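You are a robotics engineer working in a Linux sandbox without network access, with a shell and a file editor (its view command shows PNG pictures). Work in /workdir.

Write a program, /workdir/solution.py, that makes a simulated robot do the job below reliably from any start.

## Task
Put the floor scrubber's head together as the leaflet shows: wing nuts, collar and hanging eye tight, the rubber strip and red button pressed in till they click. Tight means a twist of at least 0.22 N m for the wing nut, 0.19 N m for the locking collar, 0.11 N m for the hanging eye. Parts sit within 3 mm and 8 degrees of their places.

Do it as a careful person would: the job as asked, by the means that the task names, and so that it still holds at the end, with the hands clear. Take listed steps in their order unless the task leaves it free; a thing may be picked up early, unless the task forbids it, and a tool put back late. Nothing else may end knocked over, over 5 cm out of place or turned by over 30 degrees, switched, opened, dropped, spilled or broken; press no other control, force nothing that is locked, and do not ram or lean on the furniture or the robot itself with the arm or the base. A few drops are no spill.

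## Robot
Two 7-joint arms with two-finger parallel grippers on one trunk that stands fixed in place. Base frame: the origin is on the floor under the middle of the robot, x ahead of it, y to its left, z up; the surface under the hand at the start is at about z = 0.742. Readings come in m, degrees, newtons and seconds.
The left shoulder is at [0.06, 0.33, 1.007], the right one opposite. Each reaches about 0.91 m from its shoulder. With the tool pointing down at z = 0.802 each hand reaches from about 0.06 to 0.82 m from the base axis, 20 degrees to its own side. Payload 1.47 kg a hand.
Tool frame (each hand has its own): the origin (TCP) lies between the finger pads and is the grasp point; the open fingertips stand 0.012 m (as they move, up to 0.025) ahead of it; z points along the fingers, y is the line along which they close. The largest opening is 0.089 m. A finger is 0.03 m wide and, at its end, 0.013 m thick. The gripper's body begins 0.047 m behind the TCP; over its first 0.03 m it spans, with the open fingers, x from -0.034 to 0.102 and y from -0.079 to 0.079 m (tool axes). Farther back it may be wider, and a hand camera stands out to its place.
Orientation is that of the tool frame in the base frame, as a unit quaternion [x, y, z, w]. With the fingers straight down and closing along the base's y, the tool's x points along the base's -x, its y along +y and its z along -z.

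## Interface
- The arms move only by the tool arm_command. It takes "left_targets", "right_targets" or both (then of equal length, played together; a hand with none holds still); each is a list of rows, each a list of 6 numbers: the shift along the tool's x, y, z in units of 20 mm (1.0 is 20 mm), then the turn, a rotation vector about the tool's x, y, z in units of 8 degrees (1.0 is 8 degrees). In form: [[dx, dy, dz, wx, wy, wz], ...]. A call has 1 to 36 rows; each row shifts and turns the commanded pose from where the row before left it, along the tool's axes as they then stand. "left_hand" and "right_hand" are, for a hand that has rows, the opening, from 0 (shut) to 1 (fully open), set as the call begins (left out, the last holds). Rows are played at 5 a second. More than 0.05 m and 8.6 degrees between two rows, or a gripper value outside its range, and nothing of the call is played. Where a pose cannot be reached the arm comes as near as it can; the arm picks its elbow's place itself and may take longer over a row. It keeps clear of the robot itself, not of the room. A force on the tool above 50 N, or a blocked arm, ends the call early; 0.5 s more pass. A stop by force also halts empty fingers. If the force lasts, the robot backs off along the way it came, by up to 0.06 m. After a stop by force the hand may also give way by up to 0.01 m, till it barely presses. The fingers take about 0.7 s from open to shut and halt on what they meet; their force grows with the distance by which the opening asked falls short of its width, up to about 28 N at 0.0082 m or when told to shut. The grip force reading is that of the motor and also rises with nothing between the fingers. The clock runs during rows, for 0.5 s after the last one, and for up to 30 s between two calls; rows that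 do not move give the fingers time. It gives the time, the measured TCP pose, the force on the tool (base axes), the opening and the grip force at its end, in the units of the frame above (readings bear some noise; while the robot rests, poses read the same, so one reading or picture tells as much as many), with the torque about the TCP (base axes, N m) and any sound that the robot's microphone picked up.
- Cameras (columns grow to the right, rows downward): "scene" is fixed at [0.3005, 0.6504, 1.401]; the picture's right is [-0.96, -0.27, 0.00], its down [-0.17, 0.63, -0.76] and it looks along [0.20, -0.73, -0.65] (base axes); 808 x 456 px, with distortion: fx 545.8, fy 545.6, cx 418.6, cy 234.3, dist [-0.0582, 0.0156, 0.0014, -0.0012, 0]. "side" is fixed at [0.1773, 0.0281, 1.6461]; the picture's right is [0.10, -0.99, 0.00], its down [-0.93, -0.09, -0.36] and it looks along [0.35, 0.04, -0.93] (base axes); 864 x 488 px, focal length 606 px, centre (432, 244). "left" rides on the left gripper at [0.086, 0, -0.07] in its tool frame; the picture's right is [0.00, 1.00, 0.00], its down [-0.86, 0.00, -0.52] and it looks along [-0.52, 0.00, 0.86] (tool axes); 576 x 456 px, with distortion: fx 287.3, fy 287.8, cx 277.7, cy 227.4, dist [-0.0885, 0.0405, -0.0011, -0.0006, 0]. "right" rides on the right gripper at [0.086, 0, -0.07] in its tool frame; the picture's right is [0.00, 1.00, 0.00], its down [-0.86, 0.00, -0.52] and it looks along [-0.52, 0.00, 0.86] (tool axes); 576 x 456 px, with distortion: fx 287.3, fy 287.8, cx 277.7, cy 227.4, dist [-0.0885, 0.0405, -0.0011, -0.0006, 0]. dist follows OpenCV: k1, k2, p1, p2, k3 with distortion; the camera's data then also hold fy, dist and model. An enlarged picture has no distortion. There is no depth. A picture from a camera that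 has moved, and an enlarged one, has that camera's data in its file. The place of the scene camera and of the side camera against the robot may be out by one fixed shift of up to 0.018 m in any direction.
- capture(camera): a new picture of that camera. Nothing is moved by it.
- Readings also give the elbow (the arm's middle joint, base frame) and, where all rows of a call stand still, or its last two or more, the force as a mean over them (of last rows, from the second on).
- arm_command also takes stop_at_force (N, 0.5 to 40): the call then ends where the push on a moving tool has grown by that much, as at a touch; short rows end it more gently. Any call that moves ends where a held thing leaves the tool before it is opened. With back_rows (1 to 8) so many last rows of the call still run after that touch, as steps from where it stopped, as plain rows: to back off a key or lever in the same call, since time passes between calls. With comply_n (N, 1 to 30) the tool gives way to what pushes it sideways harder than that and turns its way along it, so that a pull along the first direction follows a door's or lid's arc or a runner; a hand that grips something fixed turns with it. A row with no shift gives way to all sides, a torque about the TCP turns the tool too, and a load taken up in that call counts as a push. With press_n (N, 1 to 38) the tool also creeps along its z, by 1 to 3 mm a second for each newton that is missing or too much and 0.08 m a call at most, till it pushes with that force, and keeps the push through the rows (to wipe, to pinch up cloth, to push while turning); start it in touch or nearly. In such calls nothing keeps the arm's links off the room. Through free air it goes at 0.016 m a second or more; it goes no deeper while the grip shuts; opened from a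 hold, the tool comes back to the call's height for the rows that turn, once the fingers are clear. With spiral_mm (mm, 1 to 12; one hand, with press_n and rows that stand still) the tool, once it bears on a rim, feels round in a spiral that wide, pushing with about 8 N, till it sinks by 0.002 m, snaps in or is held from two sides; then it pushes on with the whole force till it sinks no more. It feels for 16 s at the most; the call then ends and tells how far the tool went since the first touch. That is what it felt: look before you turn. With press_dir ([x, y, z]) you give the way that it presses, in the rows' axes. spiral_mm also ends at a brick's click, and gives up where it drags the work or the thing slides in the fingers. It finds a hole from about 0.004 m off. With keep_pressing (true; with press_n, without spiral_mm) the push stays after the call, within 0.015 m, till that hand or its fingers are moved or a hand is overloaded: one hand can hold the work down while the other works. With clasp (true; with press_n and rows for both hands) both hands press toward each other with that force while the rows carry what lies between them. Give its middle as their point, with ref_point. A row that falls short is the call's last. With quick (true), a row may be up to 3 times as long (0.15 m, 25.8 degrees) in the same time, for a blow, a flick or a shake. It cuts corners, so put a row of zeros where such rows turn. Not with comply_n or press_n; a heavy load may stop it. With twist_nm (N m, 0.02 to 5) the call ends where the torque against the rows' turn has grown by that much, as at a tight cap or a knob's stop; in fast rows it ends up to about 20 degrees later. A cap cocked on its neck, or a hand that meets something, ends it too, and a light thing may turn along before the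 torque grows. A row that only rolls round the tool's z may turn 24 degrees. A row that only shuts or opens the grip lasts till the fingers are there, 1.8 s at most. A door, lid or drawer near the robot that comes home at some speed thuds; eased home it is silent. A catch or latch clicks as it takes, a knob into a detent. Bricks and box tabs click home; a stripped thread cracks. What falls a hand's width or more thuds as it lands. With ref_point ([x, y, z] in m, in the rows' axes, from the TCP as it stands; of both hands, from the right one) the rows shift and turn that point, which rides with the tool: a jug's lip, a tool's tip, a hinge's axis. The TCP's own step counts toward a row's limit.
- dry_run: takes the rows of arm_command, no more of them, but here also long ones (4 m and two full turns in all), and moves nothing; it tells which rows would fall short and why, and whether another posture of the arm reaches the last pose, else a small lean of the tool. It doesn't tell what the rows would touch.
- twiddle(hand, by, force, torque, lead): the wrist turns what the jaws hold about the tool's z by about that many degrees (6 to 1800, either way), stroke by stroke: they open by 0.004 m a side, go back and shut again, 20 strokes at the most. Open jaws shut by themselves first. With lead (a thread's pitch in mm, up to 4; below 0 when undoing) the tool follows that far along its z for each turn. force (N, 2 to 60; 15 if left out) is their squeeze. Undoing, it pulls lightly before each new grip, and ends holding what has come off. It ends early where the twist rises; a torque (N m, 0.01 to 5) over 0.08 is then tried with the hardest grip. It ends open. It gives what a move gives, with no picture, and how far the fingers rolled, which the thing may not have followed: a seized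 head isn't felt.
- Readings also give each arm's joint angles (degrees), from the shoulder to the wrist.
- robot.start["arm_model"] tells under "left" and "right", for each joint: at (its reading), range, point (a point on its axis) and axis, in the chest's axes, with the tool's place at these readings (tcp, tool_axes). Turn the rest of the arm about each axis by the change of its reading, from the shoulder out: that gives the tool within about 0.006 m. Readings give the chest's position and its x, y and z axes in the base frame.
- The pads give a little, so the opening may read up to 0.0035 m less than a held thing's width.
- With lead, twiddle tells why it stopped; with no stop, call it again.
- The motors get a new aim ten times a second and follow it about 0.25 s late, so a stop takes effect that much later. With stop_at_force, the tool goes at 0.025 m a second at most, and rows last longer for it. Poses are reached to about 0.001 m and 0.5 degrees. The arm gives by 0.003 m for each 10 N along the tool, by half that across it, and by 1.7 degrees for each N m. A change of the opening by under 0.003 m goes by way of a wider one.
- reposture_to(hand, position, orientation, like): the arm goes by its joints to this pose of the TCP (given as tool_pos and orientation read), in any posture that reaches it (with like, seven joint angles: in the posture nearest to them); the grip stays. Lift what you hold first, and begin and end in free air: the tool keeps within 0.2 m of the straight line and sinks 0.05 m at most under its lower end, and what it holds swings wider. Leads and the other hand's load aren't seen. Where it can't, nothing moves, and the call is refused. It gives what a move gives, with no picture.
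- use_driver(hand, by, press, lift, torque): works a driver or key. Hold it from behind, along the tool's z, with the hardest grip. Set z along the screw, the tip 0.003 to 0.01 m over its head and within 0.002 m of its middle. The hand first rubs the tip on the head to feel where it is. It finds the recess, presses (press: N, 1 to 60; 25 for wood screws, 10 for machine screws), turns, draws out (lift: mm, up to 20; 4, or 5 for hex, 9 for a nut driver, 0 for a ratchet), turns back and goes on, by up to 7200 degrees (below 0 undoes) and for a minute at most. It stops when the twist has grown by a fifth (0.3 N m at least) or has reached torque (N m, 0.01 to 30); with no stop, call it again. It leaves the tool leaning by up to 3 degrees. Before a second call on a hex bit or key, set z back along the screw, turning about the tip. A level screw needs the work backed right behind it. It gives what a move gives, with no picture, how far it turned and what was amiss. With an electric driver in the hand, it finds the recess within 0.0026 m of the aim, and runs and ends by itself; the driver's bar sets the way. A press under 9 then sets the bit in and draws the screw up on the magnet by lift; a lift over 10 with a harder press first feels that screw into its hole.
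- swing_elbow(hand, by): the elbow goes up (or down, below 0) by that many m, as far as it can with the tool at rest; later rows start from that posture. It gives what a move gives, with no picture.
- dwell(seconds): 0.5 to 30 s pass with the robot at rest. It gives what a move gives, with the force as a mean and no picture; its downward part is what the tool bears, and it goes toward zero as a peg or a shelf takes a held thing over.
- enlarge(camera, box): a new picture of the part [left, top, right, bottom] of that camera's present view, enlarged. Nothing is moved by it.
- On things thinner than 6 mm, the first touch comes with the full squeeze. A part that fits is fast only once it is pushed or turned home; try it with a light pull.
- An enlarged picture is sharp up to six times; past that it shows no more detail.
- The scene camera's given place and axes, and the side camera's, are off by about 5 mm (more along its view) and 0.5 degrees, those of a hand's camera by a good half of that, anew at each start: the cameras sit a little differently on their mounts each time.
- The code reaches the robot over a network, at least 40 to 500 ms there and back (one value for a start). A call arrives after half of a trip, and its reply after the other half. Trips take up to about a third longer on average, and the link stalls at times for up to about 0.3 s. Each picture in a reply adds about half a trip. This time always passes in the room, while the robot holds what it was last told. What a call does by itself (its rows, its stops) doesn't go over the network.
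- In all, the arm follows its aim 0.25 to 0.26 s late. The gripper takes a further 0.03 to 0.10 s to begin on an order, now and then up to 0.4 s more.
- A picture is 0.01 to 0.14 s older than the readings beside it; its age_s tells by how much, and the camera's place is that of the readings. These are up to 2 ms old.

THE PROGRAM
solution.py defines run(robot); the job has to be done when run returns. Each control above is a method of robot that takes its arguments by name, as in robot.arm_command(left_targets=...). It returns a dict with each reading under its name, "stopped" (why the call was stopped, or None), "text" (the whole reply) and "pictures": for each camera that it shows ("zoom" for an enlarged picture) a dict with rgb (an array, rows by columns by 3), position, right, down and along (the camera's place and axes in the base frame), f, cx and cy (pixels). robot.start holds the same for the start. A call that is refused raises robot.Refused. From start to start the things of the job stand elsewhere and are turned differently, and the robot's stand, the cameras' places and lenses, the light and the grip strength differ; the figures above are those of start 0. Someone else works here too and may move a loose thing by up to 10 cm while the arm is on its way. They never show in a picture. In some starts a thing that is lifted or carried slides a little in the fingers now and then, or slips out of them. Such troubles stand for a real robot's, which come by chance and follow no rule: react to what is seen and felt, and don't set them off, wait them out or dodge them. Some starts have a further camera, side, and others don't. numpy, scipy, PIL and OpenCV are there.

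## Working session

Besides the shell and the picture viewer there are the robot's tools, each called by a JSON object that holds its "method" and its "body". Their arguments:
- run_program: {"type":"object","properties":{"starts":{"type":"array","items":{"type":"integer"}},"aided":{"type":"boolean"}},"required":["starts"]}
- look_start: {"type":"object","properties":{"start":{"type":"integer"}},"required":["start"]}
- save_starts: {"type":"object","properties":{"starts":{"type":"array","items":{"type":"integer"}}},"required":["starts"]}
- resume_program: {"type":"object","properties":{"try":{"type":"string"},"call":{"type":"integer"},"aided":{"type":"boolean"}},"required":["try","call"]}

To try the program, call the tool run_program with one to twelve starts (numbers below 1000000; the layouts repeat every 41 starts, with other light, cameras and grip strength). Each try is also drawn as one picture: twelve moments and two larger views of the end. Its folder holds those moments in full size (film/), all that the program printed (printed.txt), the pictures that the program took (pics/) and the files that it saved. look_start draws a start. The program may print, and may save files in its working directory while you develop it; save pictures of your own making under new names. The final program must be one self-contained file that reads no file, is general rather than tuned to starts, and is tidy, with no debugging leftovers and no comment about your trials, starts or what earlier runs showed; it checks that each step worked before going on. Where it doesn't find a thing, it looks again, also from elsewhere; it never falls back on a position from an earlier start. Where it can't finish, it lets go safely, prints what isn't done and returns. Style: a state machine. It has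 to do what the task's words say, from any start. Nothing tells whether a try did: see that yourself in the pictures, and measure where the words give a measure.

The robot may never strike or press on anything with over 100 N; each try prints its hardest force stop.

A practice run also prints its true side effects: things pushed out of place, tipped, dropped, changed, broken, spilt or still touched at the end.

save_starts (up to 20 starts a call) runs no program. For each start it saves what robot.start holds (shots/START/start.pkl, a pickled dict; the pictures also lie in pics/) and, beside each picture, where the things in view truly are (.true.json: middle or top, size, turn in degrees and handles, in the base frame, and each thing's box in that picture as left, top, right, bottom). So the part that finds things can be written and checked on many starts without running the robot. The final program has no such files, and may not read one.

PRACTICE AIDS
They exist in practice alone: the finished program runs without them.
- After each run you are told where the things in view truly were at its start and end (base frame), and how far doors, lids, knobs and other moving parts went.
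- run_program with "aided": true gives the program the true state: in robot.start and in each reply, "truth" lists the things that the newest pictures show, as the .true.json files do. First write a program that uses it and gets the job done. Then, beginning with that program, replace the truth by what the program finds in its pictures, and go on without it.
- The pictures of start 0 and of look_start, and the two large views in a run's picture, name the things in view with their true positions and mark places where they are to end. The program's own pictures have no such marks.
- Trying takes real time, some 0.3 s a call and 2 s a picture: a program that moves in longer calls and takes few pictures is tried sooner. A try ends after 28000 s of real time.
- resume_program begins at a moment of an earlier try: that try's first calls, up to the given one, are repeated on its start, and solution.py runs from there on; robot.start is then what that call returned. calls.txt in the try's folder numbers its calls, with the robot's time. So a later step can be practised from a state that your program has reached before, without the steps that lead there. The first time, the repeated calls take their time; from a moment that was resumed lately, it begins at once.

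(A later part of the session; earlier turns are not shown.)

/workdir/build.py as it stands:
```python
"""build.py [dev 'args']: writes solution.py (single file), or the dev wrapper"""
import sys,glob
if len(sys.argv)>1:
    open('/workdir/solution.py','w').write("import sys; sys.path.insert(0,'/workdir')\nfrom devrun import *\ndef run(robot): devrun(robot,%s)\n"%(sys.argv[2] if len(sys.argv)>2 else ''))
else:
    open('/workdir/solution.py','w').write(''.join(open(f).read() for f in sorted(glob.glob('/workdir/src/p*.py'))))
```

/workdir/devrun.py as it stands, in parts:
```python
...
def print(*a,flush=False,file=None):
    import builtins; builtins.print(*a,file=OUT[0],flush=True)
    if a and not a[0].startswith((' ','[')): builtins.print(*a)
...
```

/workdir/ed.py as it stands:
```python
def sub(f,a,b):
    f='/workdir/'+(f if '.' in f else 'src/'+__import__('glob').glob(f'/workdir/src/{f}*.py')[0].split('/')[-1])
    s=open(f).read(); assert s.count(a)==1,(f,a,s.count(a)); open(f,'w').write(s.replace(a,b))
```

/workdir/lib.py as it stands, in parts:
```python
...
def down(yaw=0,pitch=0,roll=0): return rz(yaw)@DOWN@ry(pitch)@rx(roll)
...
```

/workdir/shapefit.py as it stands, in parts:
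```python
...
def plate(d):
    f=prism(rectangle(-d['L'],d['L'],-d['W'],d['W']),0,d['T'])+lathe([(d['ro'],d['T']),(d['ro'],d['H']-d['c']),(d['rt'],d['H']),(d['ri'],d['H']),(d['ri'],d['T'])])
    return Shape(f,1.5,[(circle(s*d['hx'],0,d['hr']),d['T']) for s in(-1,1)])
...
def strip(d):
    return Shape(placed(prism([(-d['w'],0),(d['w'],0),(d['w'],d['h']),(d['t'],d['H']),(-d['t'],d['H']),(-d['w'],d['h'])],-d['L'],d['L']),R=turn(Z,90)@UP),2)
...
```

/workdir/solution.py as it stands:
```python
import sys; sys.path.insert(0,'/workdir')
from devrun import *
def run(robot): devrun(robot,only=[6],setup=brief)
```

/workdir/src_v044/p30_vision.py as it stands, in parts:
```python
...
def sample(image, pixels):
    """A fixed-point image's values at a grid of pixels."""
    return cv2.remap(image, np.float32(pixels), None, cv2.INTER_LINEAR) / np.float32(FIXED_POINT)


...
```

```bash
cd /workdir && python - <<'E'
from ed import sub
sub('p70',"0.5 * MM if tipped else -6 * MM","-2 * MM if tipped else -6 * MM")
sub('p70','one that is to sink onto its side is not pressed down.','one that is to sink onto its side is barely pressed.')
E
python build.py && awk 'length>120' solution.py | wc -l && python -c "import solution; print(solution.run)" && wc -l solution.py && grep -n "open(\|imwrite\|pickle\|truth\|import " solution.py | head -20; cp solution.py sol_048.py; rm -rf src_v048; cp -r src src_v048
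python - <<'E'
import random
r=random.SystemRandom()
lay=r.sample(range(40),9)
print([40]+[l+41*r.randrange(5,200) for l in lay], lay)
E
```

```text
0
<function run at 0x7fd78e3cccc0>
2365 solution.py
1:import copy
2:import functools
3:import heapq
4:import itertools
5:from collections import namedtuple
6:from enum import Enum
8:import cv2
9:import numpy as np
10:from numpy.lib.stride_tricks import sliding_window_view
11:from scipy.optimize import least_squares
12:from scipy.spatial.transform import Rotation
[40, 4231, 884, 3541, 7302, 3472, 1925, 5087, 1226, 1005] [8, 23, 15, 4, 28, 39, 3, 37, 21]
```

{"method": "run_program", "body": {"starts": [40,4231,884,3541,7302,3472,1925,5087,1226,1005]}}

```text
start 40: the program ran to its end; ended at 1305 s after 689 calls; force stops 0; side effects: none; picture: runs/048_start40/film.png
truly, at the start (base frame, m): scrubber block middle [0.594, 0.092, 0.78], turned -91.0 degrees; socket plate middle [0.506, 0.324, 0.766], turned 98.0 degrees; collet middle [0.521, 0.159, 0.755], turned 100.0 degrees; wing nut middle [0.57, 0.273, 0.754], turned -177.0 degrees; wing nut middle [0.605, -0.078, 0.754], turned 14.0 degrees; locking collar middle [0.521, 0.053, 0.755], turned -7.0 degrees; rubber strip middle [0.66, 0.19, 0.76], turned -90.0 degrees; colour button middle [0.504, 0.208, 0.753], turned -78.0 degrees; hanging eye middle [0.604, -0.123, 0.759], turned 161.0 degrees; rail post middle [0.415, -0.188, 0.827], turned -90.0 degrees; rail post middle [0.415, -0.248, 0.827], turned -90.0 degrees; short peg middle [0.325, -0.188, 0.782], turned -90.0 degrees; short peg middle [0.325, -0.245, 0.782], turned -90.0 degrees; short peg middle [0.26, -0.188, 0.782], turned -90.0 degrees; short peg middle [0.26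, -0.245, 0.782], turned -90.0 degrees; cloth rail middle [0.48, -0.45, 0.759], turned -90.0 degrees
truly, at the end (base frame, m): scrubber block middle [0.59, 0.101, 0.78], turned -90.0 degrees; socket plate middle [0.584, 0.1, 0.818], turned -91.0 degrees; collet middle [0.584, 0.1, 0.838], turned -1.0 degrees; wing nut middle [0.584, 0.161, 0.811], turned -61.0 degrees; wing nut middle [0.583, 0.041, 0.811], turned -143.0 degrees; locking collar middle [0.584, 0.1, 0.842], turned -6.0 degrees; rubber strip middle [0.611, 0.1, 0.802], turned 89.0 degrees; colour button middle [0.583, -0.017, 0.797], turned -141.0 degrees; hanging eye middle [0.584, 0.219, 0.805], turned -175.0 degrees; cross handle middle [0.562, 0.565, 0.888], turned -90.0 degrees; chrome shroud middle [0.562, 0.565, 0.855], turned -90.0 degrees; plate drainer leaflet middle [0.689, -0.45, 0.873], turned -90.0 degrees; tap stand middle [0.56, 0.565, 0.793], turned -90.0 degrees; cloth rail middle [0.48, -0.45, 0.759], turned -90.0 degrees; new washer middle [0.525, 0.43, 0.757], turned -90.0 degrees; spare tap leaflet middle [0.786, 0.565, 0.873], turned -90.0 degrees
wing nut, carry: the part slipped out of the fingers
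The scrubber head is put together.

start 4231: the program ran to its end; ended at 1316 s after 720 calls; force stops 0; side effects: none; picture: runs/048_start4231/film.png
truly, at the start (base frame, m): scrubber block middle [0.631, 0.131, 0.78], turned -93.0 degrees; socket plate middle [0.552, 0.267, 0.766], turned 81.0 degrees; collet middle [0.537, 0.139, 0.755], turned -149.0 degrees; wing nut middle [0.628, -0.035, 0.754], turned 30.0 degrees; wing nut middle [0.672, -0.112, 0.754], turned 64.0 degrees; locking collar middle [0.555, 0.009, 0.755], turned 172.0 degrees; rubber strip middle [0.71, 0.19, 0.76], turned -90.0 degrees; colour button middle [0.588, -0.085, 0.753], turned 171.0 degrees; hanging eye middle [0.522, -0.086, 0.748], turned -83.0 degrees; rail post middle [0.465, -0.188, 0.827], turned -90.0 degrees; rail post middle [0.465, -0.248, 0.827], turned -90.0 degrees; short peg middle [0.375, -0.188, 0.782], turned -90.0 degrees; short peg middle [0.375, -0.245, 0.782], turned -90.0 degrees; short peg middle [0.31, -0.188, 0.782], turned -90.0 degrees; short peg middle [0.31, -0.245, 0.782], turned -90.0 degrees; new washer middle [0.575, 0.43, 0.757], turned -90.0 degrees
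truly, at the end (base frame, m): scrubber block middle [0.629, 0.124, 0.78], turned -94.0 degrees; socket plate middle [0.622, 0.124, 0.818], turned 86.0 degrees; collet middle [0.623, 0.125, 0.838], turned 177.0 degrees; wing nut middle [0.627, 0.185, 0.811], turned -44.0 degrees; wing nut middle [0.617, 0.065, 0.811], turned 92.0 degrees; locking collar middle [0.622, 0.124, 0.842], turned 116.0 degrees; rubber strip middle [0.65, 0.123, 0.802], turned 86.0 degrees; colour button middle [0.613, 0.007, 0.797], turned -110.0 degrees; hanging eye middle [0.631, 0.243, 0.805], turned 179.0 degrees; cross handle middle [0.612, 0.565, 0.888], turned -90.0 degrees; chrome shroud middle [0.612, 0.565, 0.855], turned -90.0 degrees; tap stand middle [0.61, 0.565, 0.793], turned -90.0 degrees; plate drainer leaflet middle [0.739, -0.45, 0.873], turned -90.0 degrees; cloth rail middle [0.53, -0.45, 0.759], turned -90.0 degrees; new washer middle [0.575, 0.43, 0.757], turned -90.0 degrees; drainer frame middle [0.375, -0.45, 0.76], turned -90.0 degrees
socket plate, look: it is not where it was seen
The scrubber head is put together.

start 884: the program ran to its end; ended at 1386 s after 681 calls; force stops 0; side effects: none; picture: runs/048_start884/film.png
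truly, at the start (base frame, m): scrubber block middle [0.639, 0.015, 0.78], turned -85.0 degrees; socket plate middle [0.562, 0.13, 0.766], turned -90.0 degrees; collet middle [0.611, -0.165, 0.755], turned 176.0 degrees; wing nut middle [0.514, 0.112, 0.754], turned -112.0 degrees; wing nut middle [0.7, -0.174, 0.754], turned 45.0 degrees; locking collar middle [0.614, -0.231, 0.754], turned -168.0 degrees; rubber strip middle [0.71, 0.09, 0.76], turned -90.0 degrees; colour button middle [0.564, 0.031, 0.753], turned -179.0 degrees; hanging eye middle [0.672, -0.234, 0.759], turned -1.0 degrees; rail post middle [0.465, -0.288, 0.827], turned -90.0 degrees; rail post middle [0.465, -0.348, 0.827], turned -90.0 degrees; short peg middle [0.375, -0.288, 0.782], turned -90.0 degrees; short peg middle [0.31, -0.288, 0.782], turned -90.0 degrees; short peg middle [0.375, -0.345, 0.782], turned -90.0 degrees; new washer middle [0.575, 0.33, 0.757], turned -90.0 degrees; short peg middle [0.31, -0.345, 0.782], turned -90.0 degrees
truly, at the end (base frame, m): scrubber block middle [0.637, 0.009, 0.78], turned -85.0 degrees; socket plate middle [0.63, 0.008, 0.818], turned -85.0 degrees; collet middle [0.63, 0.009, 0.838], turned -162.0 degrees; wing nut middle [0.624, 0.069, 0.811], turned 134.0 degrees; wing nut middle [0.635, -0.051, 0.811], turned 101.0 degrees; locking collar middle [0.63, 0.008, 0.842], turned 25.0 degrees; rubber strip middle [0.658, 0.011, 0.802], turned 95.0 degrees; colour button middle [0.64, -0.109, 0.797], turned 124.0 degrees; hanging eye middle [0.619, 0.126, 0.805], turned 132.0 degrees; cross handle middle [0.612, 0.465, 0.888], turned -90.0 degrees; chrome shroud middle [0.612, 0.465, 0.855], turned -90.0 degrees; brass headgear middle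 [0.612, 0.465, 0.863], turned -90.0 degrees; tap stand middle [0.61, 0.465, 0.793], turned -90.0 degrees; plate drainer leaflet middle [0.739, -0.55, 0.873], turned -90.0 degrees; cloth rail middle [0.53, -0.55, 0.759], turned -90.0 degrees; rail post middle [0.465, -0.348, 0.827], turned -90.0 degrees
rubber strip, pick: the part slipped out of the fingers
The scrubber head is put together.

start 3541: the program ran to its end; ended at 1246 s after 633 calls; force stops 0; side effects: none; picture: runs/048_start3541/film.png
truly, at the start (base frame, m): scrubber block middle [0.64, 0.084, 0.78], turned -86.0 degrees; socket plate middle [0.547, 0.179, 0.766], turned -90.0 degrees; collet middle [0.563, 0.03, 0.755], turned -75.0 degrees; wing nut middle [0.659, 0.372, 0.754], turned 101.0 degrees; wing nut middle [0.543, -0.038, 0.754], turned -82.0 degrees; locking collar middle [0.6, -0.134, 0.755], turned -32.0 degrees; rubber strip middle [0.71, 0.14, 0.76], turned -90.0 degrees; colour button middle [0.683, -0.092, 0.753], turned -46.0 degrees; hanging eye middle [0.651, -0.184, 0.759], turned 103.0 degrees; rail post middle [0.465, -0.238, 0.827], turned -90.0 degrees; short peg middle [0.375, -0.238, 0.782], turned -90.0 degrees; short peg middle [0.31, -0.238, 0.782], turned -90.0 degrees; rail post middle [0.465, -0.298, 0.827], turned -90.0 degrees; short peg middle [0.375, -0.295, 0.782], turned -90.0 degrees; short peg middle [0.31, -0.295, 0.782], turned -90.0 degrees; new washer middle [0.575, 0.38, 0.757], turned -90.0 degrees
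truly, at the end (base frame, m): scrubber block middle [0.638, 0.09, 0.78], turned -86.0 degrees; socket plate middle [0.63, 0.091, 0.818], turned -86.0 degrees; collet middle [0.631, 0.09, 0.838], turned -132.0 degrees; wing nut middle [0.627, 0.15, 0.811], turned -52.0 degrees; wing nut middle [0.635, 0.03, 0.811], turned -124.0 degrees; locking collar middle [0.63, 0.091, 0.842], turned -19.0 degrees; rubber strip middle [0.659, 0.092, 0.802], turned -86.0 degrees; colour button middle [0.638, -0.028, 0.797], turned -42.0 degrees; hanging eye middle [0.623, 0.208, 0.805], turned 148.0 degrees; cross handle middle [0.612, 0.515, 0.888], turned -90.0 degrees; chrome shroud middle [0.612, 0.515, 0.855], turned -90.0 degrees; brass headgear middle [0.612, 0.515, 0.863], turned -90.0 degrees; tap stand middle [0.61, 0.515, 0.793], turned -90.0 degrees; plate drainer leaflet middle [0.739, -0.5, 0.873], turned -90.0 degrees; cloth rail middle [0.53, -0.5, 0.759], turned -90.0 degrees; new washer middle [0.575, 0.38, 0.757], turned -90.0 degrees
The scrubber head is put together.

start 7302: the program ran to its end; ended at 1266 s after 703 calls; force stops 0; side effects: none; picture: runs/048_start7302/film.png
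truly, at the start (base frame, m): scrubber block middle [0.684, 0.034, 0.78], turned 86.0 degrees; socket plate middle [0.598, 0.098, 0.766], turned -91.0 degrees; collet middle [0.662, -0.174, 0.755], turned -177.0 degrees; wing nut middle [0.73, 0.288, 0.754], turned -46.0 degrees; wing nut middle [0.747, -0.107, 0.754], turned -88.0 degrees; locking collar middle [0.588, -0.034, 0.755], turned -36.0 degrees; rubber strip middle [0.76, 0.09, 0.76], turned -90.0 degrees; colour button middle [0.706, -0.15, 0.753], turned 51.0 degrees; hanging eye middle [0.588, -0.153, 0.763], turned 113.0 degrees; rail post middle [0.515, -0.288, 0.827], turned -90.0 degrees; short peg middle [0.425, -0.288, 0.782], turned -90.0 degrees; short peg middle [0.36, -0.288, 0.782], turned -90.0 degrees; rail post middle [0.515, -0.348, 0.827], turned -90.0 degrees; short peg middle [0.425, -0.345, 0.782], turned -90.0 degrees; short peg middle [0.36, -0.345, 0.782], turned -90.0 degrees; new washer middle [0.625, 0.33, 0.757], turned -90.0 degrees
truly, at the end (base frame, m): scrubber block middle [0.665, 0.03, 0.78], turned 86.0 degrees; socket plate middle [0.671, 0.029, 0.818], turned -94.0 degrees; collet middle [0.671, 0.03, 0.838], turned -132.0 degrees; wing nut middle [0.676, 0.089, 0.811], turned -105.0 degrees; wing nut middle [0.668, -0.031, 0.811], turned -130.0 degrees; locking collar middle [0.671, 0.029, 0.842], turned -35.0 degrees; rubber strip middle [0.644, 0.031, 0.802], turned 86.0 degrees; colour button middle [0.679, 0.147, 0.797], turned 32.0 degrees; hanging eye middle [0.664, -0.089, 0.805], turned 92.0 degrees; cross handle middle [0.662, 0.465, 0.888], turned -90.0 degrees; chrome shroud middle [0.662, 0.465, 0.855], turned -90.0 degrees; brass headgear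 middle [0.662, 0.465, 0.863], turned -90.0 degrees; rail post middle [0.515, -0.348, 0.827], turned -90.0 degrees; cloth rail middle [0.58, -0.55, 0.759], turned -90.0 degrees; tap stand middle [0.66, 0.465, 0.793], turned -90.0 degrees; plate drainer leaflet middle [0.789, -0.55, 0.873], turned -90.0 degrees
The scrubber head is put together.

start 3472: the program ran to its end; ended at 1436 s after 627 calls; force stops 0; side effects: none; picture: runs/048_start3472/film.png
truly, at the start (base frame, m): scrubber block middle [0.605, 0.165, 0.78], turned -87.0 degrees; socket plate middle [0.515, 0.266, 0.766], turned -101.0 degrees; collet middle [0.516, 0.157, 0.755], turned -95.0 degrees; wing nut middle [0.508, 0.433, 0.754], turned -108.0 degrees; wing nut middle [0.627, -0.062, 0.754], turned 117.0 degrees; locking collar middle [0.532, 0.066, 0.755], turned -92.0 degrees; rubber strip middle [0.66, 0.24, 0.76], turned -90.0 degrees; colour button middle [0.491, -0.076, 0.749], turned 151.0 degrees; hanging eye middle [0.55, -0.027, 0.763], turned 29.0 degrees; rail post middle [0.415, -0.138, 0.827], turned -90.0 degrees; rail post middle [0.415, -0.198, 0.827], turned -90.0 degrees; short peg middle [0.325, -0.138, 0.782], turned -90.0 degrees; short peg middle [0.325, -0.195, 0.782], turned -90.0 degrees; short peg middle [0.26, -0.138, 0.782], turned -90.0 degrees; short peg middle [0.26, -0.195, 0.782], turned -90.0 degrees; drainer frame middle [0.325, -0.4, 0.76], turned -90.0 degrees
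truly, at the end (base frame, m): scrubber block middle [0.605, 0.158, 0.78], turned -88.0 degrees; socket plate middle [0.598, 0.157, 0.818], turned -88.0 degrees; collet middle [0.598, 0.158, 0.838], turned -145.0 degrees; wing nut middle [0.596, 0.218, 0.811], turned 53.0 degrees; wing nut middle [0.599, 0.098, 0.811], turned -50.0 degrees; locking collar middle [0.598, 0.157, 0.842], turned -112.0 degrees; rubber strip middle [0.626, 0.158, 0.802], turned 92.0 degrees; colour button middle [0.601, 0.04, 0.797], turned 149.0 degrees; hanging eye middle [0.594, 0.276, 0.805], turned 9.0 degrees; cross handle middle [0.562, 0.615, 0.888], turned -90.0 degrees; chrome shroud middle [0.562, 0.615, 0.855], turned -90.0 degrees; brass headgear middle [0.562, 0.615, 0.863], turned -90.0 degrees; plate drainer leaflet middle [0.689, -0.4, 0.873], turned -90.0 degrees; tap stand middle [0.56, 0.615, 0.793], turned -90.0 degrees; new washer middle [0.525, 0.48, 0.757], turned -90.0 degrees; cloth rail middle [0.48, -0.4, 0.759], turned -90.0 degrees
The scrubber head is put together.

start 1925: the program ran to its end; ended at 1273 s after 673 calls; force stops 0; side effects: none; picture: runs/048_start1925/film.png
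truly, at the start (base frame, m): scrubber block middle [0.696, 0.174, 0.78], turned -90.0 degrees; socket plate middle [0.615, 0.259, 0.766], turned -92.0 degrees; collet middle [0.681, 0.441, 0.755], turned 152.0 degrees; wing nut middle [0.719, 0.378, 0.754], turned 157.0 degrees; wing nut middle [0.76, 0.033, 0.754], turned 114.0 degrees; locking collar middle [0.616, 0.064, 0.755], turned 61.0 degrees; rubber strip middle [0.76, 0.24, 0.76], turned -90.0 degrees; colour button middle [0.732, -0.018, 0.753], turned 90.0 degrees; hanging eye middle [0.688, -0.04, 0.763], turned -54.0 degrees; rail post middle [0.515, -0.138, 0.827], turned -90.0 degrees; short peg middle [0.36, -0.138, 0.782], turned -90.0 degrees; short peg middle [0.425, -0.138, 0.782], turned -90.0 degrees; rail post middle [0.515, -0.198, 0.827], turned -90.0 degrees; short peg middle [0.36, -0.195, 0.782], turned -90.0 degrees; short peg middle [0.425, -0.195, 0.782], turned -90.0 degrees; new washer middle [0.625, 0.48, 0.757], turned -90.0 degrees
truly, at the end (base frame, m): scrubber block middle [0.675, 0.171, 0.78], turned -91.0 degrees; socket plate middle [0.667, 0.171, 0.818], turned 89.0 degrees; collet middle [0.668, 0.172, 0.838], turned -24.0 degrees; wing nut middle [0.669, 0.231, 0.811], turned -38.0 degrees; wing nut middle [0.667, 0.111, 0.811], turned -34.0 degrees; locking collar middle [0.667, 0.171, 0.842], turned -29.0 degrees; rubber strip middle [0.696, 0.171, 0.802], turned 89.0 degrees; colour button middle [0.666, 0.053, 0.797], turned 105.0 degrees; hanging eye middle [0.67, 0.289, 0.805], turned -175.0 degrees; cross handle middle [0.662, 0.615, 0.888], turned -90.0 degrees; chrome shroud middle [0.662, 0.615, 0.855], turned -90.0 degrees; new washer middle [0.625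, 0.48, 0.757], turned -90.0 degrees; tap stand middle [0.66, 0.615, 0.793], turned -90.0 degrees; cloth rail middle [0.58, -0.4, 0.759], turned -90.0 degrees; plate drainer leaflet middle [0.789, -0.4, 0.873], turned -90.0 degrees; drainer frame middle [0.425, -0.4, 0.76], turned -90.0 degrees
socket plate, calibrate: the views of the block do not agree
The scrubber head is put together.

start 5087: the program ran to its end; ended at 1275 s after 668 calls; force stops 0; side effects: none; picture: runs/048_start5087/film.png
truly, at the start (base frame, m): scrubber block middle [0.64, -0.047, 0.78], turned -84.0 degrees; socket plate middle [0.548, 0.078, 0.766], turned -89.0 degrees; collet middle [0.611, 0.128, 0.755], turned 11.0 degrees; wing nut middle [0.664, 0.227, 0.754], turned 14.0 degrees; wing nut middle [0.545, -0.085, 0.754], turned 132.0 degrees; locking collar middle [0.595, -0.236, 0.755], turned 35.0 degrees; rubber strip middle [0.71, 0.04, 0.76], turned -90.0 degrees; colour button middle [0.559, -0.138, 0.753], turned 169.0 degrees; hanging eye middle [0.688, -0.219, 0.763], turned 128.0 degrees; rail post middle [0.465, -0.338, 0.827], turned -90.0 degrees; rail post middle [0.465, -0.398, 0.827], turned -90.0 degrees; short peg middle [0.375, -0.338, 0.782], turned -90.0 degrees; short peg middle [0.31, -0.338, 0.782], turned -90.0 degrees; short peg middle [0.375, -0.395, 0.782], turned -90.0 degrees; short peg middle [0.31, -0.395, 0.782], turned -90.0 degrees; cross handle middle [0.612, 0.415, 0.888], turned -90.0 degrees
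truly, at the end (base frame, m): scrubber block middle [0.64, -0.043, 0.78], turned -85.0 degrees; socket plate middle [0.633, -0.043, 0.818], turned -85.0 degrees; collet middle [0.633, -0.044, 0.838], turned 57.0 degrees; wing nut middle [0.628, 0.016, 0.811], turned -81.0 degrees; wing nut middle [0.638, -0.103, 0.811], turned 103.0 degrees; locking collar middle [0.633, -0.043, 0.842], turned 75.0 degrees; rubber strip middle [0.661, -0.041, 0.802], turned -85.0 degrees; colour button middle [0.642, -0.161, 0.797], turned -172.0 degrees; hanging eye middle [0.623, 0.074, 0.805], turned 101.0 degrees; cross handle middle [0.612, 0.415, 0.888], turned -90.0 degrees; chrome shroud middle [0.612, 0.415, 0.855], turned -90.0 degrees; rail post middle [0.465, -0.398, 0.827], turned -90.0 degrees; plate drainer leaflet middle [0.739, -0.6, 0.873], turned -90.0 degrees; tap stand middle [0.61, 0.415, 0.793], turned -90.0 degrees; cloth rail middle [0.53, -0.6, 0.759], turned -90.0 degrees; scrap dish middle [0.595, 0.57, 0.755], turned -90.0 degrees
The scrubber head is put together.

start 1226: the program ran to its end; ended at 1365 s after 687 calls; force stops 0; side effects: none; picture: runs/048_start1226/film.png
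truly, at the start (base frame, m): scrubber block middle [0.601, 0.068, 0.78], turned -85.0 degrees; socket plate middle [0.477, 0.246, 0.766], turned 94.0 degrees; collet middle [0.644, 0.375, 0.755], turned 162.0 degrees; wing nut middle [0.463, 0.112, 0.754], turned 68.0 degrees; wing nut middle [0.536, -0.13, 0.75], turned -123.0 degrees; locking collar middle [0.509, 0.018, 0.755], turned -88.0 degrees; rubber strip middle [0.66, 0.19, 0.76], turned -90.0 degrees; colour button middle [0.489, -0.147, 0.751], turned -169.0 degrees; hanging eye middle [0.514, -0.053, 0.763], turned -18.0 degrees; rail post middle [0.415, -0.188, 0.827], turned -90.0 degrees; rail post middle [0.415, -0.248, 0.827], turned -90.0 degrees; short peg middle [0.325, -0.188, 0.782], turned -90.0 degrees; short peg middle [0.325, -0.245, 0.782], turned -90.0 degrees; short peg middle [0.26, -0.188, 0.782], turned -90.0 degrees; new washer middle [0.525, 0.43, 0.757], turned -90.0 degrees; cross handle middle [0.562, 0.565, 0.888], turned -90.0 degrees
truly, at the end (base frame, m): scrubber block middle [0.598, 0.062, 0.78], turned -87.0 degrees; socket plate middle [0.592, 0.061, 0.818], turned 93.0 degrees; collet middle [0.592, 0.062, 0.838], turned 35.0 degrees; wing nut middle [0.588, 0.121, 0.811], turned -50.0 degrees; wing nut middle [0.594, 0.002, 0.811], turned 103.0 degrees; locking collar middle [0.592, 0.061, 0.842], turned 79.0 degrees; rubber strip middle [0.619, 0.063, 0.802], turned 93.0 degrees; colour button middle [0.597, -0.056, 0.797], turned -8.0 degrees; hanging eye middle [0.585, 0.179, 0.805], turned 10.0 degrees; cross handle middle [0.562, 0.565, 0.888], turned -90.0 degrees; chrome shroud middle [0.562, 0.565, 0.855], turned -90.0 degrees; brass headgear middle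 [0.562, 0.565, 0.863], turned -90.0 degrees; plate drainer leaflet middle [0.689, -0.45, 0.873], turned -90.0 degrees; tap stand middle [0.56, 0.565, 0.793], turned -90.0 degrees; cloth rail middle [0.48, -0.45, 0.759], turned -90.0 degrees; new washer middle [0.525, 0.43, 0.757], turned -90.0 degrees
The scrubber head is put together.

start 1005: the program ran to its end; ended at 1755 s after 843 calls; force stops 0; side effects: none; picture: runs/048_start1005/film.png
truly, at the start (base frame, m): scrubber block middle [0.697, 0.134, 0.78], turned -90.0 degrees; socket plate middle [0.614, 0.322, 0.766], turned 81.0 degrees; collet middle [0.625, 0.069, 0.755], turned -44.0 degrees; wing nut middle [0.688, 0.376, 0.754], turned 140.0 degrees; wing nut middle [0.662, -0.047, 0.754], turned -103.0 degrees; locking collar middle [0.739, -0.104, 0.755], turned -77.0 degrees; rubber strip middle [0.76, 0.19, 0.76], turned -90.0 degrees; colour button middle [0.621, 0.146, 0.753], turned 171.0 degrees; hanging eye middle [0.573, -0.086, 0.749], turned 89.0 degrees; rail post middle [0.515, -0.188, 0.827], turned -90.0 degrees; short peg middle [0.36, -0.188, 0.782], turned -90.0 degrees; short peg middle [0.425, -0.188, 0.782], turned -90.0 degrees; rail post middle [0.515, -0.248, 0.827], turned -90.0 degrees; short peg middle [0.36, -0.245, 0.782], turned -90.0 degrees; short peg middle [0.425, -0.245, 0.782], turned -90.0 degrees; new washer middle [0.625, 0.43, 0.757], turned -90.0 degrees
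truly, at the end (base frame, m): scrubber block middle [0.694, 0.128, 0.78], turned -91.0 degrees; socket plate middle [0.686, 0.128, 0.818], turned 89.0 degrees; collet middle [0.686, 0.128, 0.838], turned 150.0 degrees; wing nut middle [0.688, 0.188, 0.811], turned -37.0 degrees; wing nut middle [0.685, 0.068, 0.811], turned 131.0 degrees; locking collar middle [0.686, 0.128, 0.842], turned -28.0 degrees; rubber strip middle [0.715, 0.127, 0.802], turned 89.0 degrees; colour button middle [0.684, 0.01, 0.797], turned -5.0 degrees; hanging eye middle [0.689, 0.246, 0.805], turned 4.0 degrees; cross handle middle [0.662, 0.565, 0.888], turned -90.0 degrees; chrome shroud middle [0.662, 0.565, 0.855], turned -90.0 degrees; brass headgear middle [0.662, 0.565, 0.863], turned -90.0 degrees; tap stand middle [0.66, 0.565, 0.793], turned -90.0 degrees; cloth rail middle [0.58, -0.45, 0.759], turned -90.0 degrees; new washer middle [0.625, 0.43, 0.757], turned -90.0 degrees; plate drainer leaflet middle [0.789, -0.45, 0.873], turned -90.0 degrees
wing nut, carry: the part slipped out of the fingers
collet, carry: the part slipped out of the fingers
red button, carry: the part slipped out of the fingers
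The scrubber head is put together.
```

```bash
cd /workdir && ls runs/048_start40 && cat runs/048_start40/printed.txt && grep -n -i "twiddle\|twist" runs/048_start40/calls.txt | head -30 && head -5 runs/048_start40/calls.txt
```

```text
calls.txt
film
film.png
pics
printed.txt
solution.py
wing nut, carry: the part slipped out of the fingers
The scrubber head is put together.
1 4.1 s reposture_to
2 7.7 s reposture_to
3 13.5 s arm_command
4 13.6 s enlarge
5 13.8 s enlarge
```

View /workdir/runs/048_start1005/film.png

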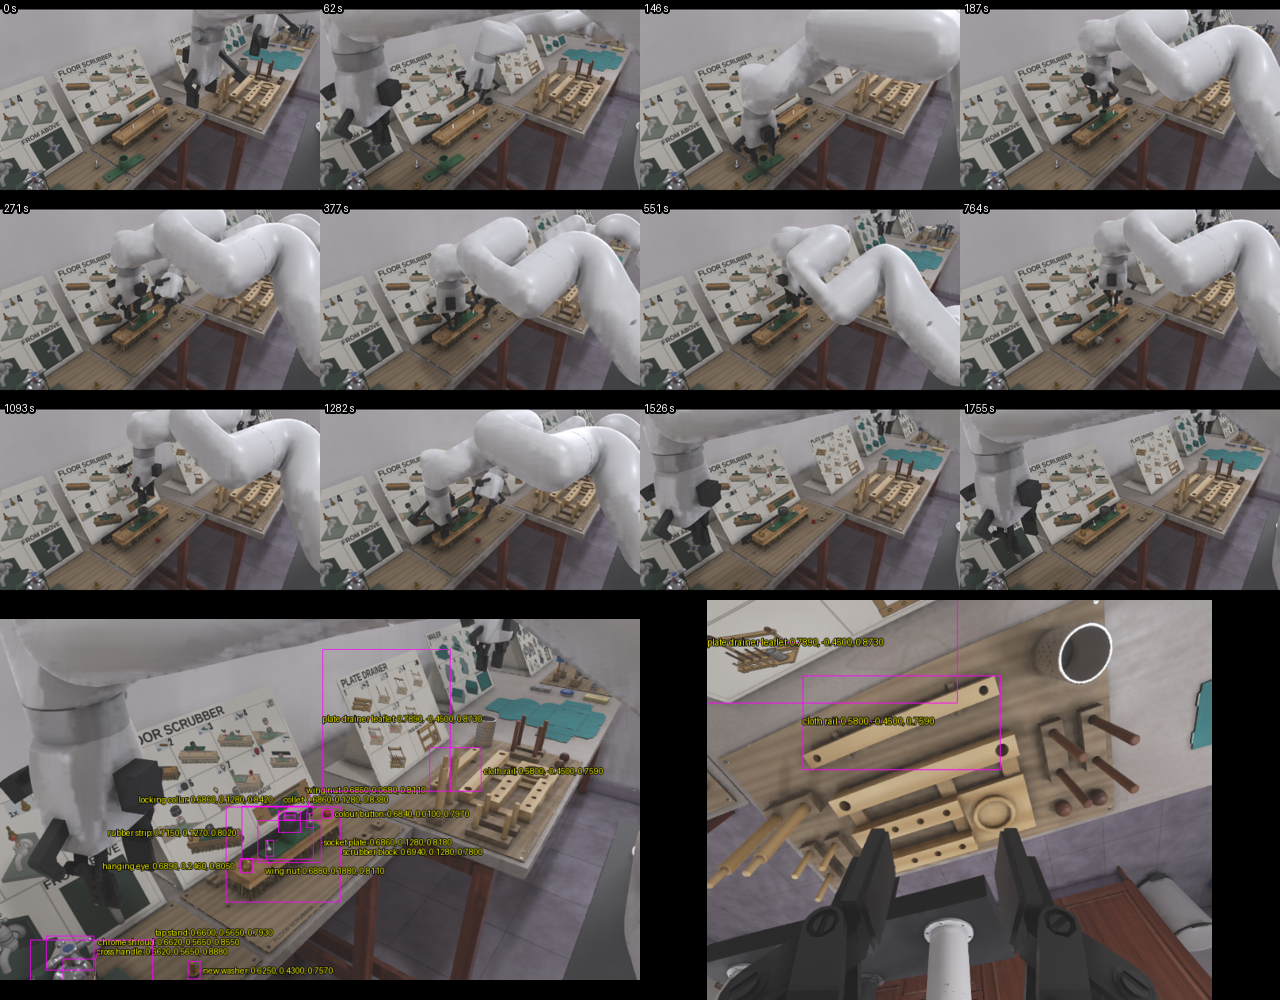

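```bash
cd /workdir && cat > chk48.py <<'E'
import numpy as np
# block start, block end (x,y,yaw), plate(x,y,z,yaw), collet, nut, nut, collar, strip(x,y,z,yaw), button, eye
D={
40:((.594,.092,-91),(.59,.101,-90),(.584,.1,.818,-91),(.584,.1,.838),(.584,.161,.811),(.583,.041,.811),(.584,.1,.842),(.611,.1,.802,89),(.583,-.017,.797),(.584,.219,.805)),
4231:((.631,.131,-93),(.629,.124,-94),(.622,.124,.818,86),(.623,.125,.838),(.627,.185,.811),(.617,.065,.811),(.622,.124,.842),(.65,.123,.802,86),(.613,.007,.797),(.631,.243,.805)),
884:((.639,.015,-85),(.637,.009,-85),(.63,.008,.818,-85),(.63,.009,.838),(.624,.069,.811),(.635,-.051,.811),(.63,.008,.842),(.658,.011,.802,95),(.64,-.109,.797),(.619,.126,.805)),
3541:((.64,.084,-86),(.638,.09,-86),(.63,.091,.818,-86),(.631,.09,.838),(.627,.15,.811),(.635,.03,.811),(.63,.091,.842),(.659,.092,.802,-86),(.638,-.028,.797),(.623,.208,.805)),
7302:((.684,.034,86),(.665,.03,86),(.671,.029,.818,-94),(.671,.03,.838),(.676,.089,.811),(.668,-.031,.811),(.671,.029,.842),(.644,.031,.802,86),(.679,.147,.797),(.664,-.089,.805)),
3472:((.605,.165,-87),(.605,.158,-88),(.598,.157,.818,-88),(.598,.158,.838),(.596,.218,.811),(.599,.098,.811),(.598,.157,.842),(.626,.158,.802,92),(.601,.04,.797),(.594,.276,.805)),
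1925:((.696,.174,-90),(.675,.171,-91),(.667,.171,.818,89),(.668,.172,.838),(.669,.231,.811),(.667,.111,.811),(.667,.171,.842),(.696,.171,.802,89),(.666,.053,.797),(.67,.289,.805)),
5087:((.64,-.047,-84),(.64,-.043,-85),(.633,-.043,.818,-85),(.633,-.044,.838),(.628,.016,.811),(.638,-.103,.811),(.633,-.043,.842),(.661,-.041,.802,-85),(.642,-.161,.797),(.623,.074,.805)),
1226:((.601,.068,-85),(.598,.062,-87),(.592,.061,.818,93),(.592,.062,.838),(.588,.121,.811),(.594,.002,.811),(.592,.061,.842),(.619,.063,.802,93),(.597,-.056,.797),(.585,.179,.805)),
1005:((.697,.134,-90),(.694,.128,-91),(.686,.128,.818,89),(.686,.128,.838),(.688,.188,.811),(.685,.068,.811),(.686,.128,.842),(.715,.127,.802,89),(.684,.01,.797),(.689,.246,.805)),
}
names='plate collet nut nut collar strip button eye'.split()
for s,(b0,b,*ps) in D.items():
    a=np.radians(b[2]);R=np.array([[np.cos(a),np.sin(a)],[-np.sin(a),np.cos(a)]])
    print(s,'block moved %.0f mm'%(1e3*np.hypot(b[0]-b0[0],b[1]-b0[1])),' '.join('%s(%.0f,%.0f,%.0f)'%(n,*(1e3*R@(np.array(p[:2])-b[:2])),1e3*(p[2]-.78)) for n,p in zip(names,ps)))
E
python chk48.py; grep -n "twist\|TIGHT\|tight" src/p70*.py src/p50*.py | head -40; cmp solution.py runs/048_start40/solution.py && echo same
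```

```text
40 block moved 10 mm plate(1,-6,38) collet(1,-6,58) nut(-60,-6,31) nut(60,-7,31) collar(1,-6,62) strip(1,21,22) button(118,-7,17) eye(-118,-6,25)
4231 block moved 7 mm plate(0,-7,38) collet(-1,-6,58) nut(-61,-6,31) nut(60,-8,31) collar(0,-7,62) strip(-0,21,22) button(118,-8,17) eye(-119,-6,25)
884 block moved 6 mm plate(0,-7,38) collet(-1,-7,58) nut(-61,-8,31) nut(60,-7,31) collar(0,-7,62) strip(-0,21,22) button(118,-7,17) eye(-118,-8,25)
3541 block moved 6 mm plate(-2,-8,38) collet(-0,-7,58) nut(-61,-7,31) nut(60,-7,31) collar(-2,-8,62) strip(-1,21,22) button(118,-8,17) eye(-119,-7,25)
7302 block moved 19 mm plate(-1,-6,38) collet(0,-6,58) nut(60,-7,31) nut(-61,-7,31) collar(-1,-6,62) strip(-0,21,22) button(118,-6,17) eye(-119,-7,25)
3472 block moved 7 mm plate(1,-7,38) collet(-0,-7,58) nut(-60,-7,31) nut(60,-8,31) collar(1,-7,62) strip(1,21,22) button(118,-8,17) eye(-118,-7,25)
1925 block moved 21 mm plate(0,-8,38) collet(-1,-7,58) nut(-60,-7,31) nut(60,-7,31) collar(0,-8,62) strip(-0,21,22) button(118,-7,17) eye(-118,-7,25)
5087 block moved 4 mm plate(-1,-7,38) collet(0,-7,58) nut(-60,-7,31) nut(60,-7,31) collar(-1,-7,62) strip(-0,21,22) button(118,-8,17) eye(-118,-7,25)
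1226 block moved 7 mm plate(1,-6,38) collet(-0,-6,58) nut(-59,-7,31) nut(60,-7,31) collar(1,-6,62) strip(0,21,22) button(118,-7,17) eye(-118,-7,25)
1005 block moved 7 mm plate(0,-8,38) collet(0,-8,58) nut(-60,-7,31) nut(60,-8,31) collar(0,-8,62) strip(1,21,22) button(118,-8,17) eye(-118,-7,25)
src/p70_job.py:463:            arm.move(at(STRIP_SHORT, 1.4, STRIP_TOUCH - 0.7), at(STRIP_SHORT, 0.6, -3.5, roll=0), step=MM, twist=2.5)
src/p70_job.py:465:            arm.move(at(-4.5, 0.2, -3.5, 1.5, 0), at(-6, 0.2, -3.5, 0, 0), twist=0.6)
src/p70_job.py:502:        """Turns the part down by half turns, while the other hand steadies the block, until the twist is there."""
src/p70_job.py:520:        part.engaged, turns, twists = True, 0.0, []
src/p70_job.py:523:                raise Setback('it does not get tight')
src/p70_job.py:526:            part.fast = self.stroke(worker, last, height - part.home < 0.7 * thread.pitch * MM, twists)
src/p70_job.py:539:    def stroke(self, arm, last, near_home, twists):
src/p70_job.py:540:        """Turns the gripped part as far as the spin `last`, in small steps once it is snug; tells whether it is tight.
src/p70_job.py:542:        `twists` are those measured since it became snug.
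src/p70_job.py:545:        if not twists and not arm.roll(arm.spin(arm.pose) - last, thread.pitch * MM, rate, twist_nm=0.12):
src/p70_job.py:546:            if arm.twist(1) < 0.12:
src/p70_job.py:549:            twists.append(arm.twist(3))
src/p70_job.py:550:            if twists[-1] > thread.twist or (len(twists) >= 8 and np.mean(twists[-8:]) > 0.87 * thread.twist):
src/p70_job.py:552:            if len(twists) >= 6 and max(twists[-6:]) < 0.07:
src/p70_job.py:553:                twists.clear()
src/p70_job.py:557:            arm.roll(2.5 if max(twists[-4:]) > 0.6 * thread.twist else 5, 0, 5)
src/p50_parts.py:9:# A thread's pitch, the twist that is aimed at (N m), and how the part is turned: the fingertips' height on it,
src/p50_parts.py:11:Thread = namedtuple('Thread', 'pitch twist tips width opening')
same
```

View /workdir/runs/048_start1226/film.png

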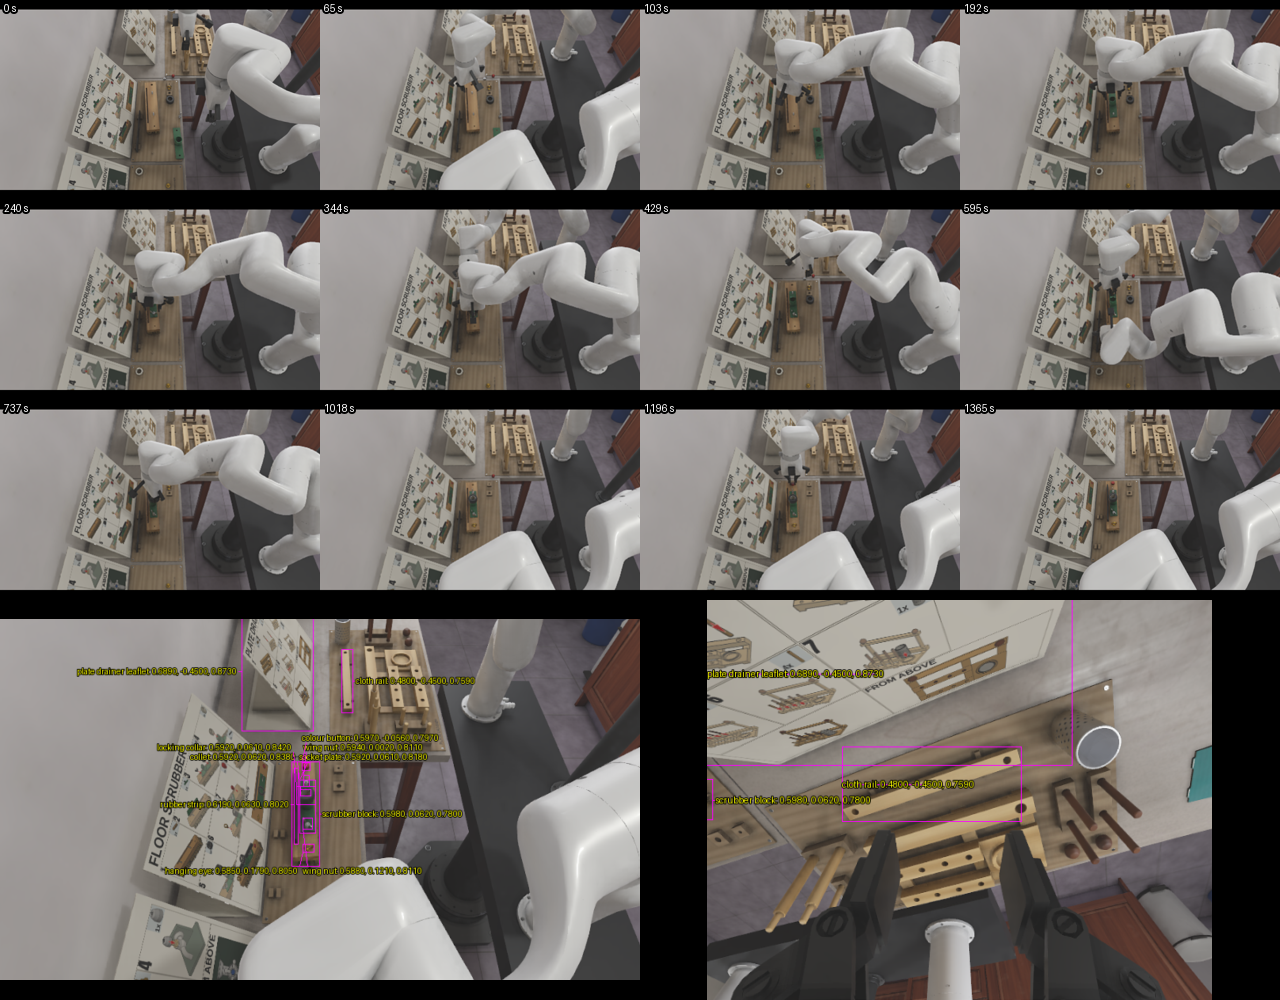

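```bash
cd /workdir && ls runs | tail -20 && cat runs/047_start35/solution.py && cat build.py && grep -n "Thread(" src/p50*.py && for s in 35 37 38; do echo == $s; tail -40 runs/047_start$s/printed.txt; done
```

```text
045_start35
045_start37
045_start38
045_start39
046_start120
046_start37
046_start38
047_start35
047_start37
047_start38
048_start1005
048_start1226
048_start1925
048_start3472
048_start3541
048_start40
048_start4231
048_start5087
048_start7302
048_start884
import sys; sys.path.insert(0,'/workdir')
from devrun import *
def run(robot): devrun(robot,only=[6],setup=brief)
"""build.py [dev 'args']: writes solution.py (single file), or the dev wrapper"""
import sys,glob
if len(sys.argv)>1:
    open('/workdir/solution.py','w').write("import sys; sys.path.insert(0,'/workdir')\nfrom devrun import *\ndef run(robot): devrun(robot,%s)\n"%(sys.argv[2] if len(sys.argv)>2 else ''))
else:
    open('/workdir/solution.py','w').write(''.join(open(f).read() for f in sorted(glob.glob('/workdir/src/p*.py'))))
108:                 thread=Thread(1.0, 0.33, 5, 11.8, 40))
114:                  spares=[Pinch((0, 0, 11), END_TO_END, 22, 5)], base=plate, thread=Thread(3.0, 0.275, 6, 39.5, 48))
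119:               stem=[Pinch((0, 0, 3.5), ALONG, 4.2, 5, cost=-2)], thread=Thread(1.5, 0.16, 17, 4.6, 34))
== 35
Not done: red button
== 37
Not done: red button
== 38
Not done: red button
```

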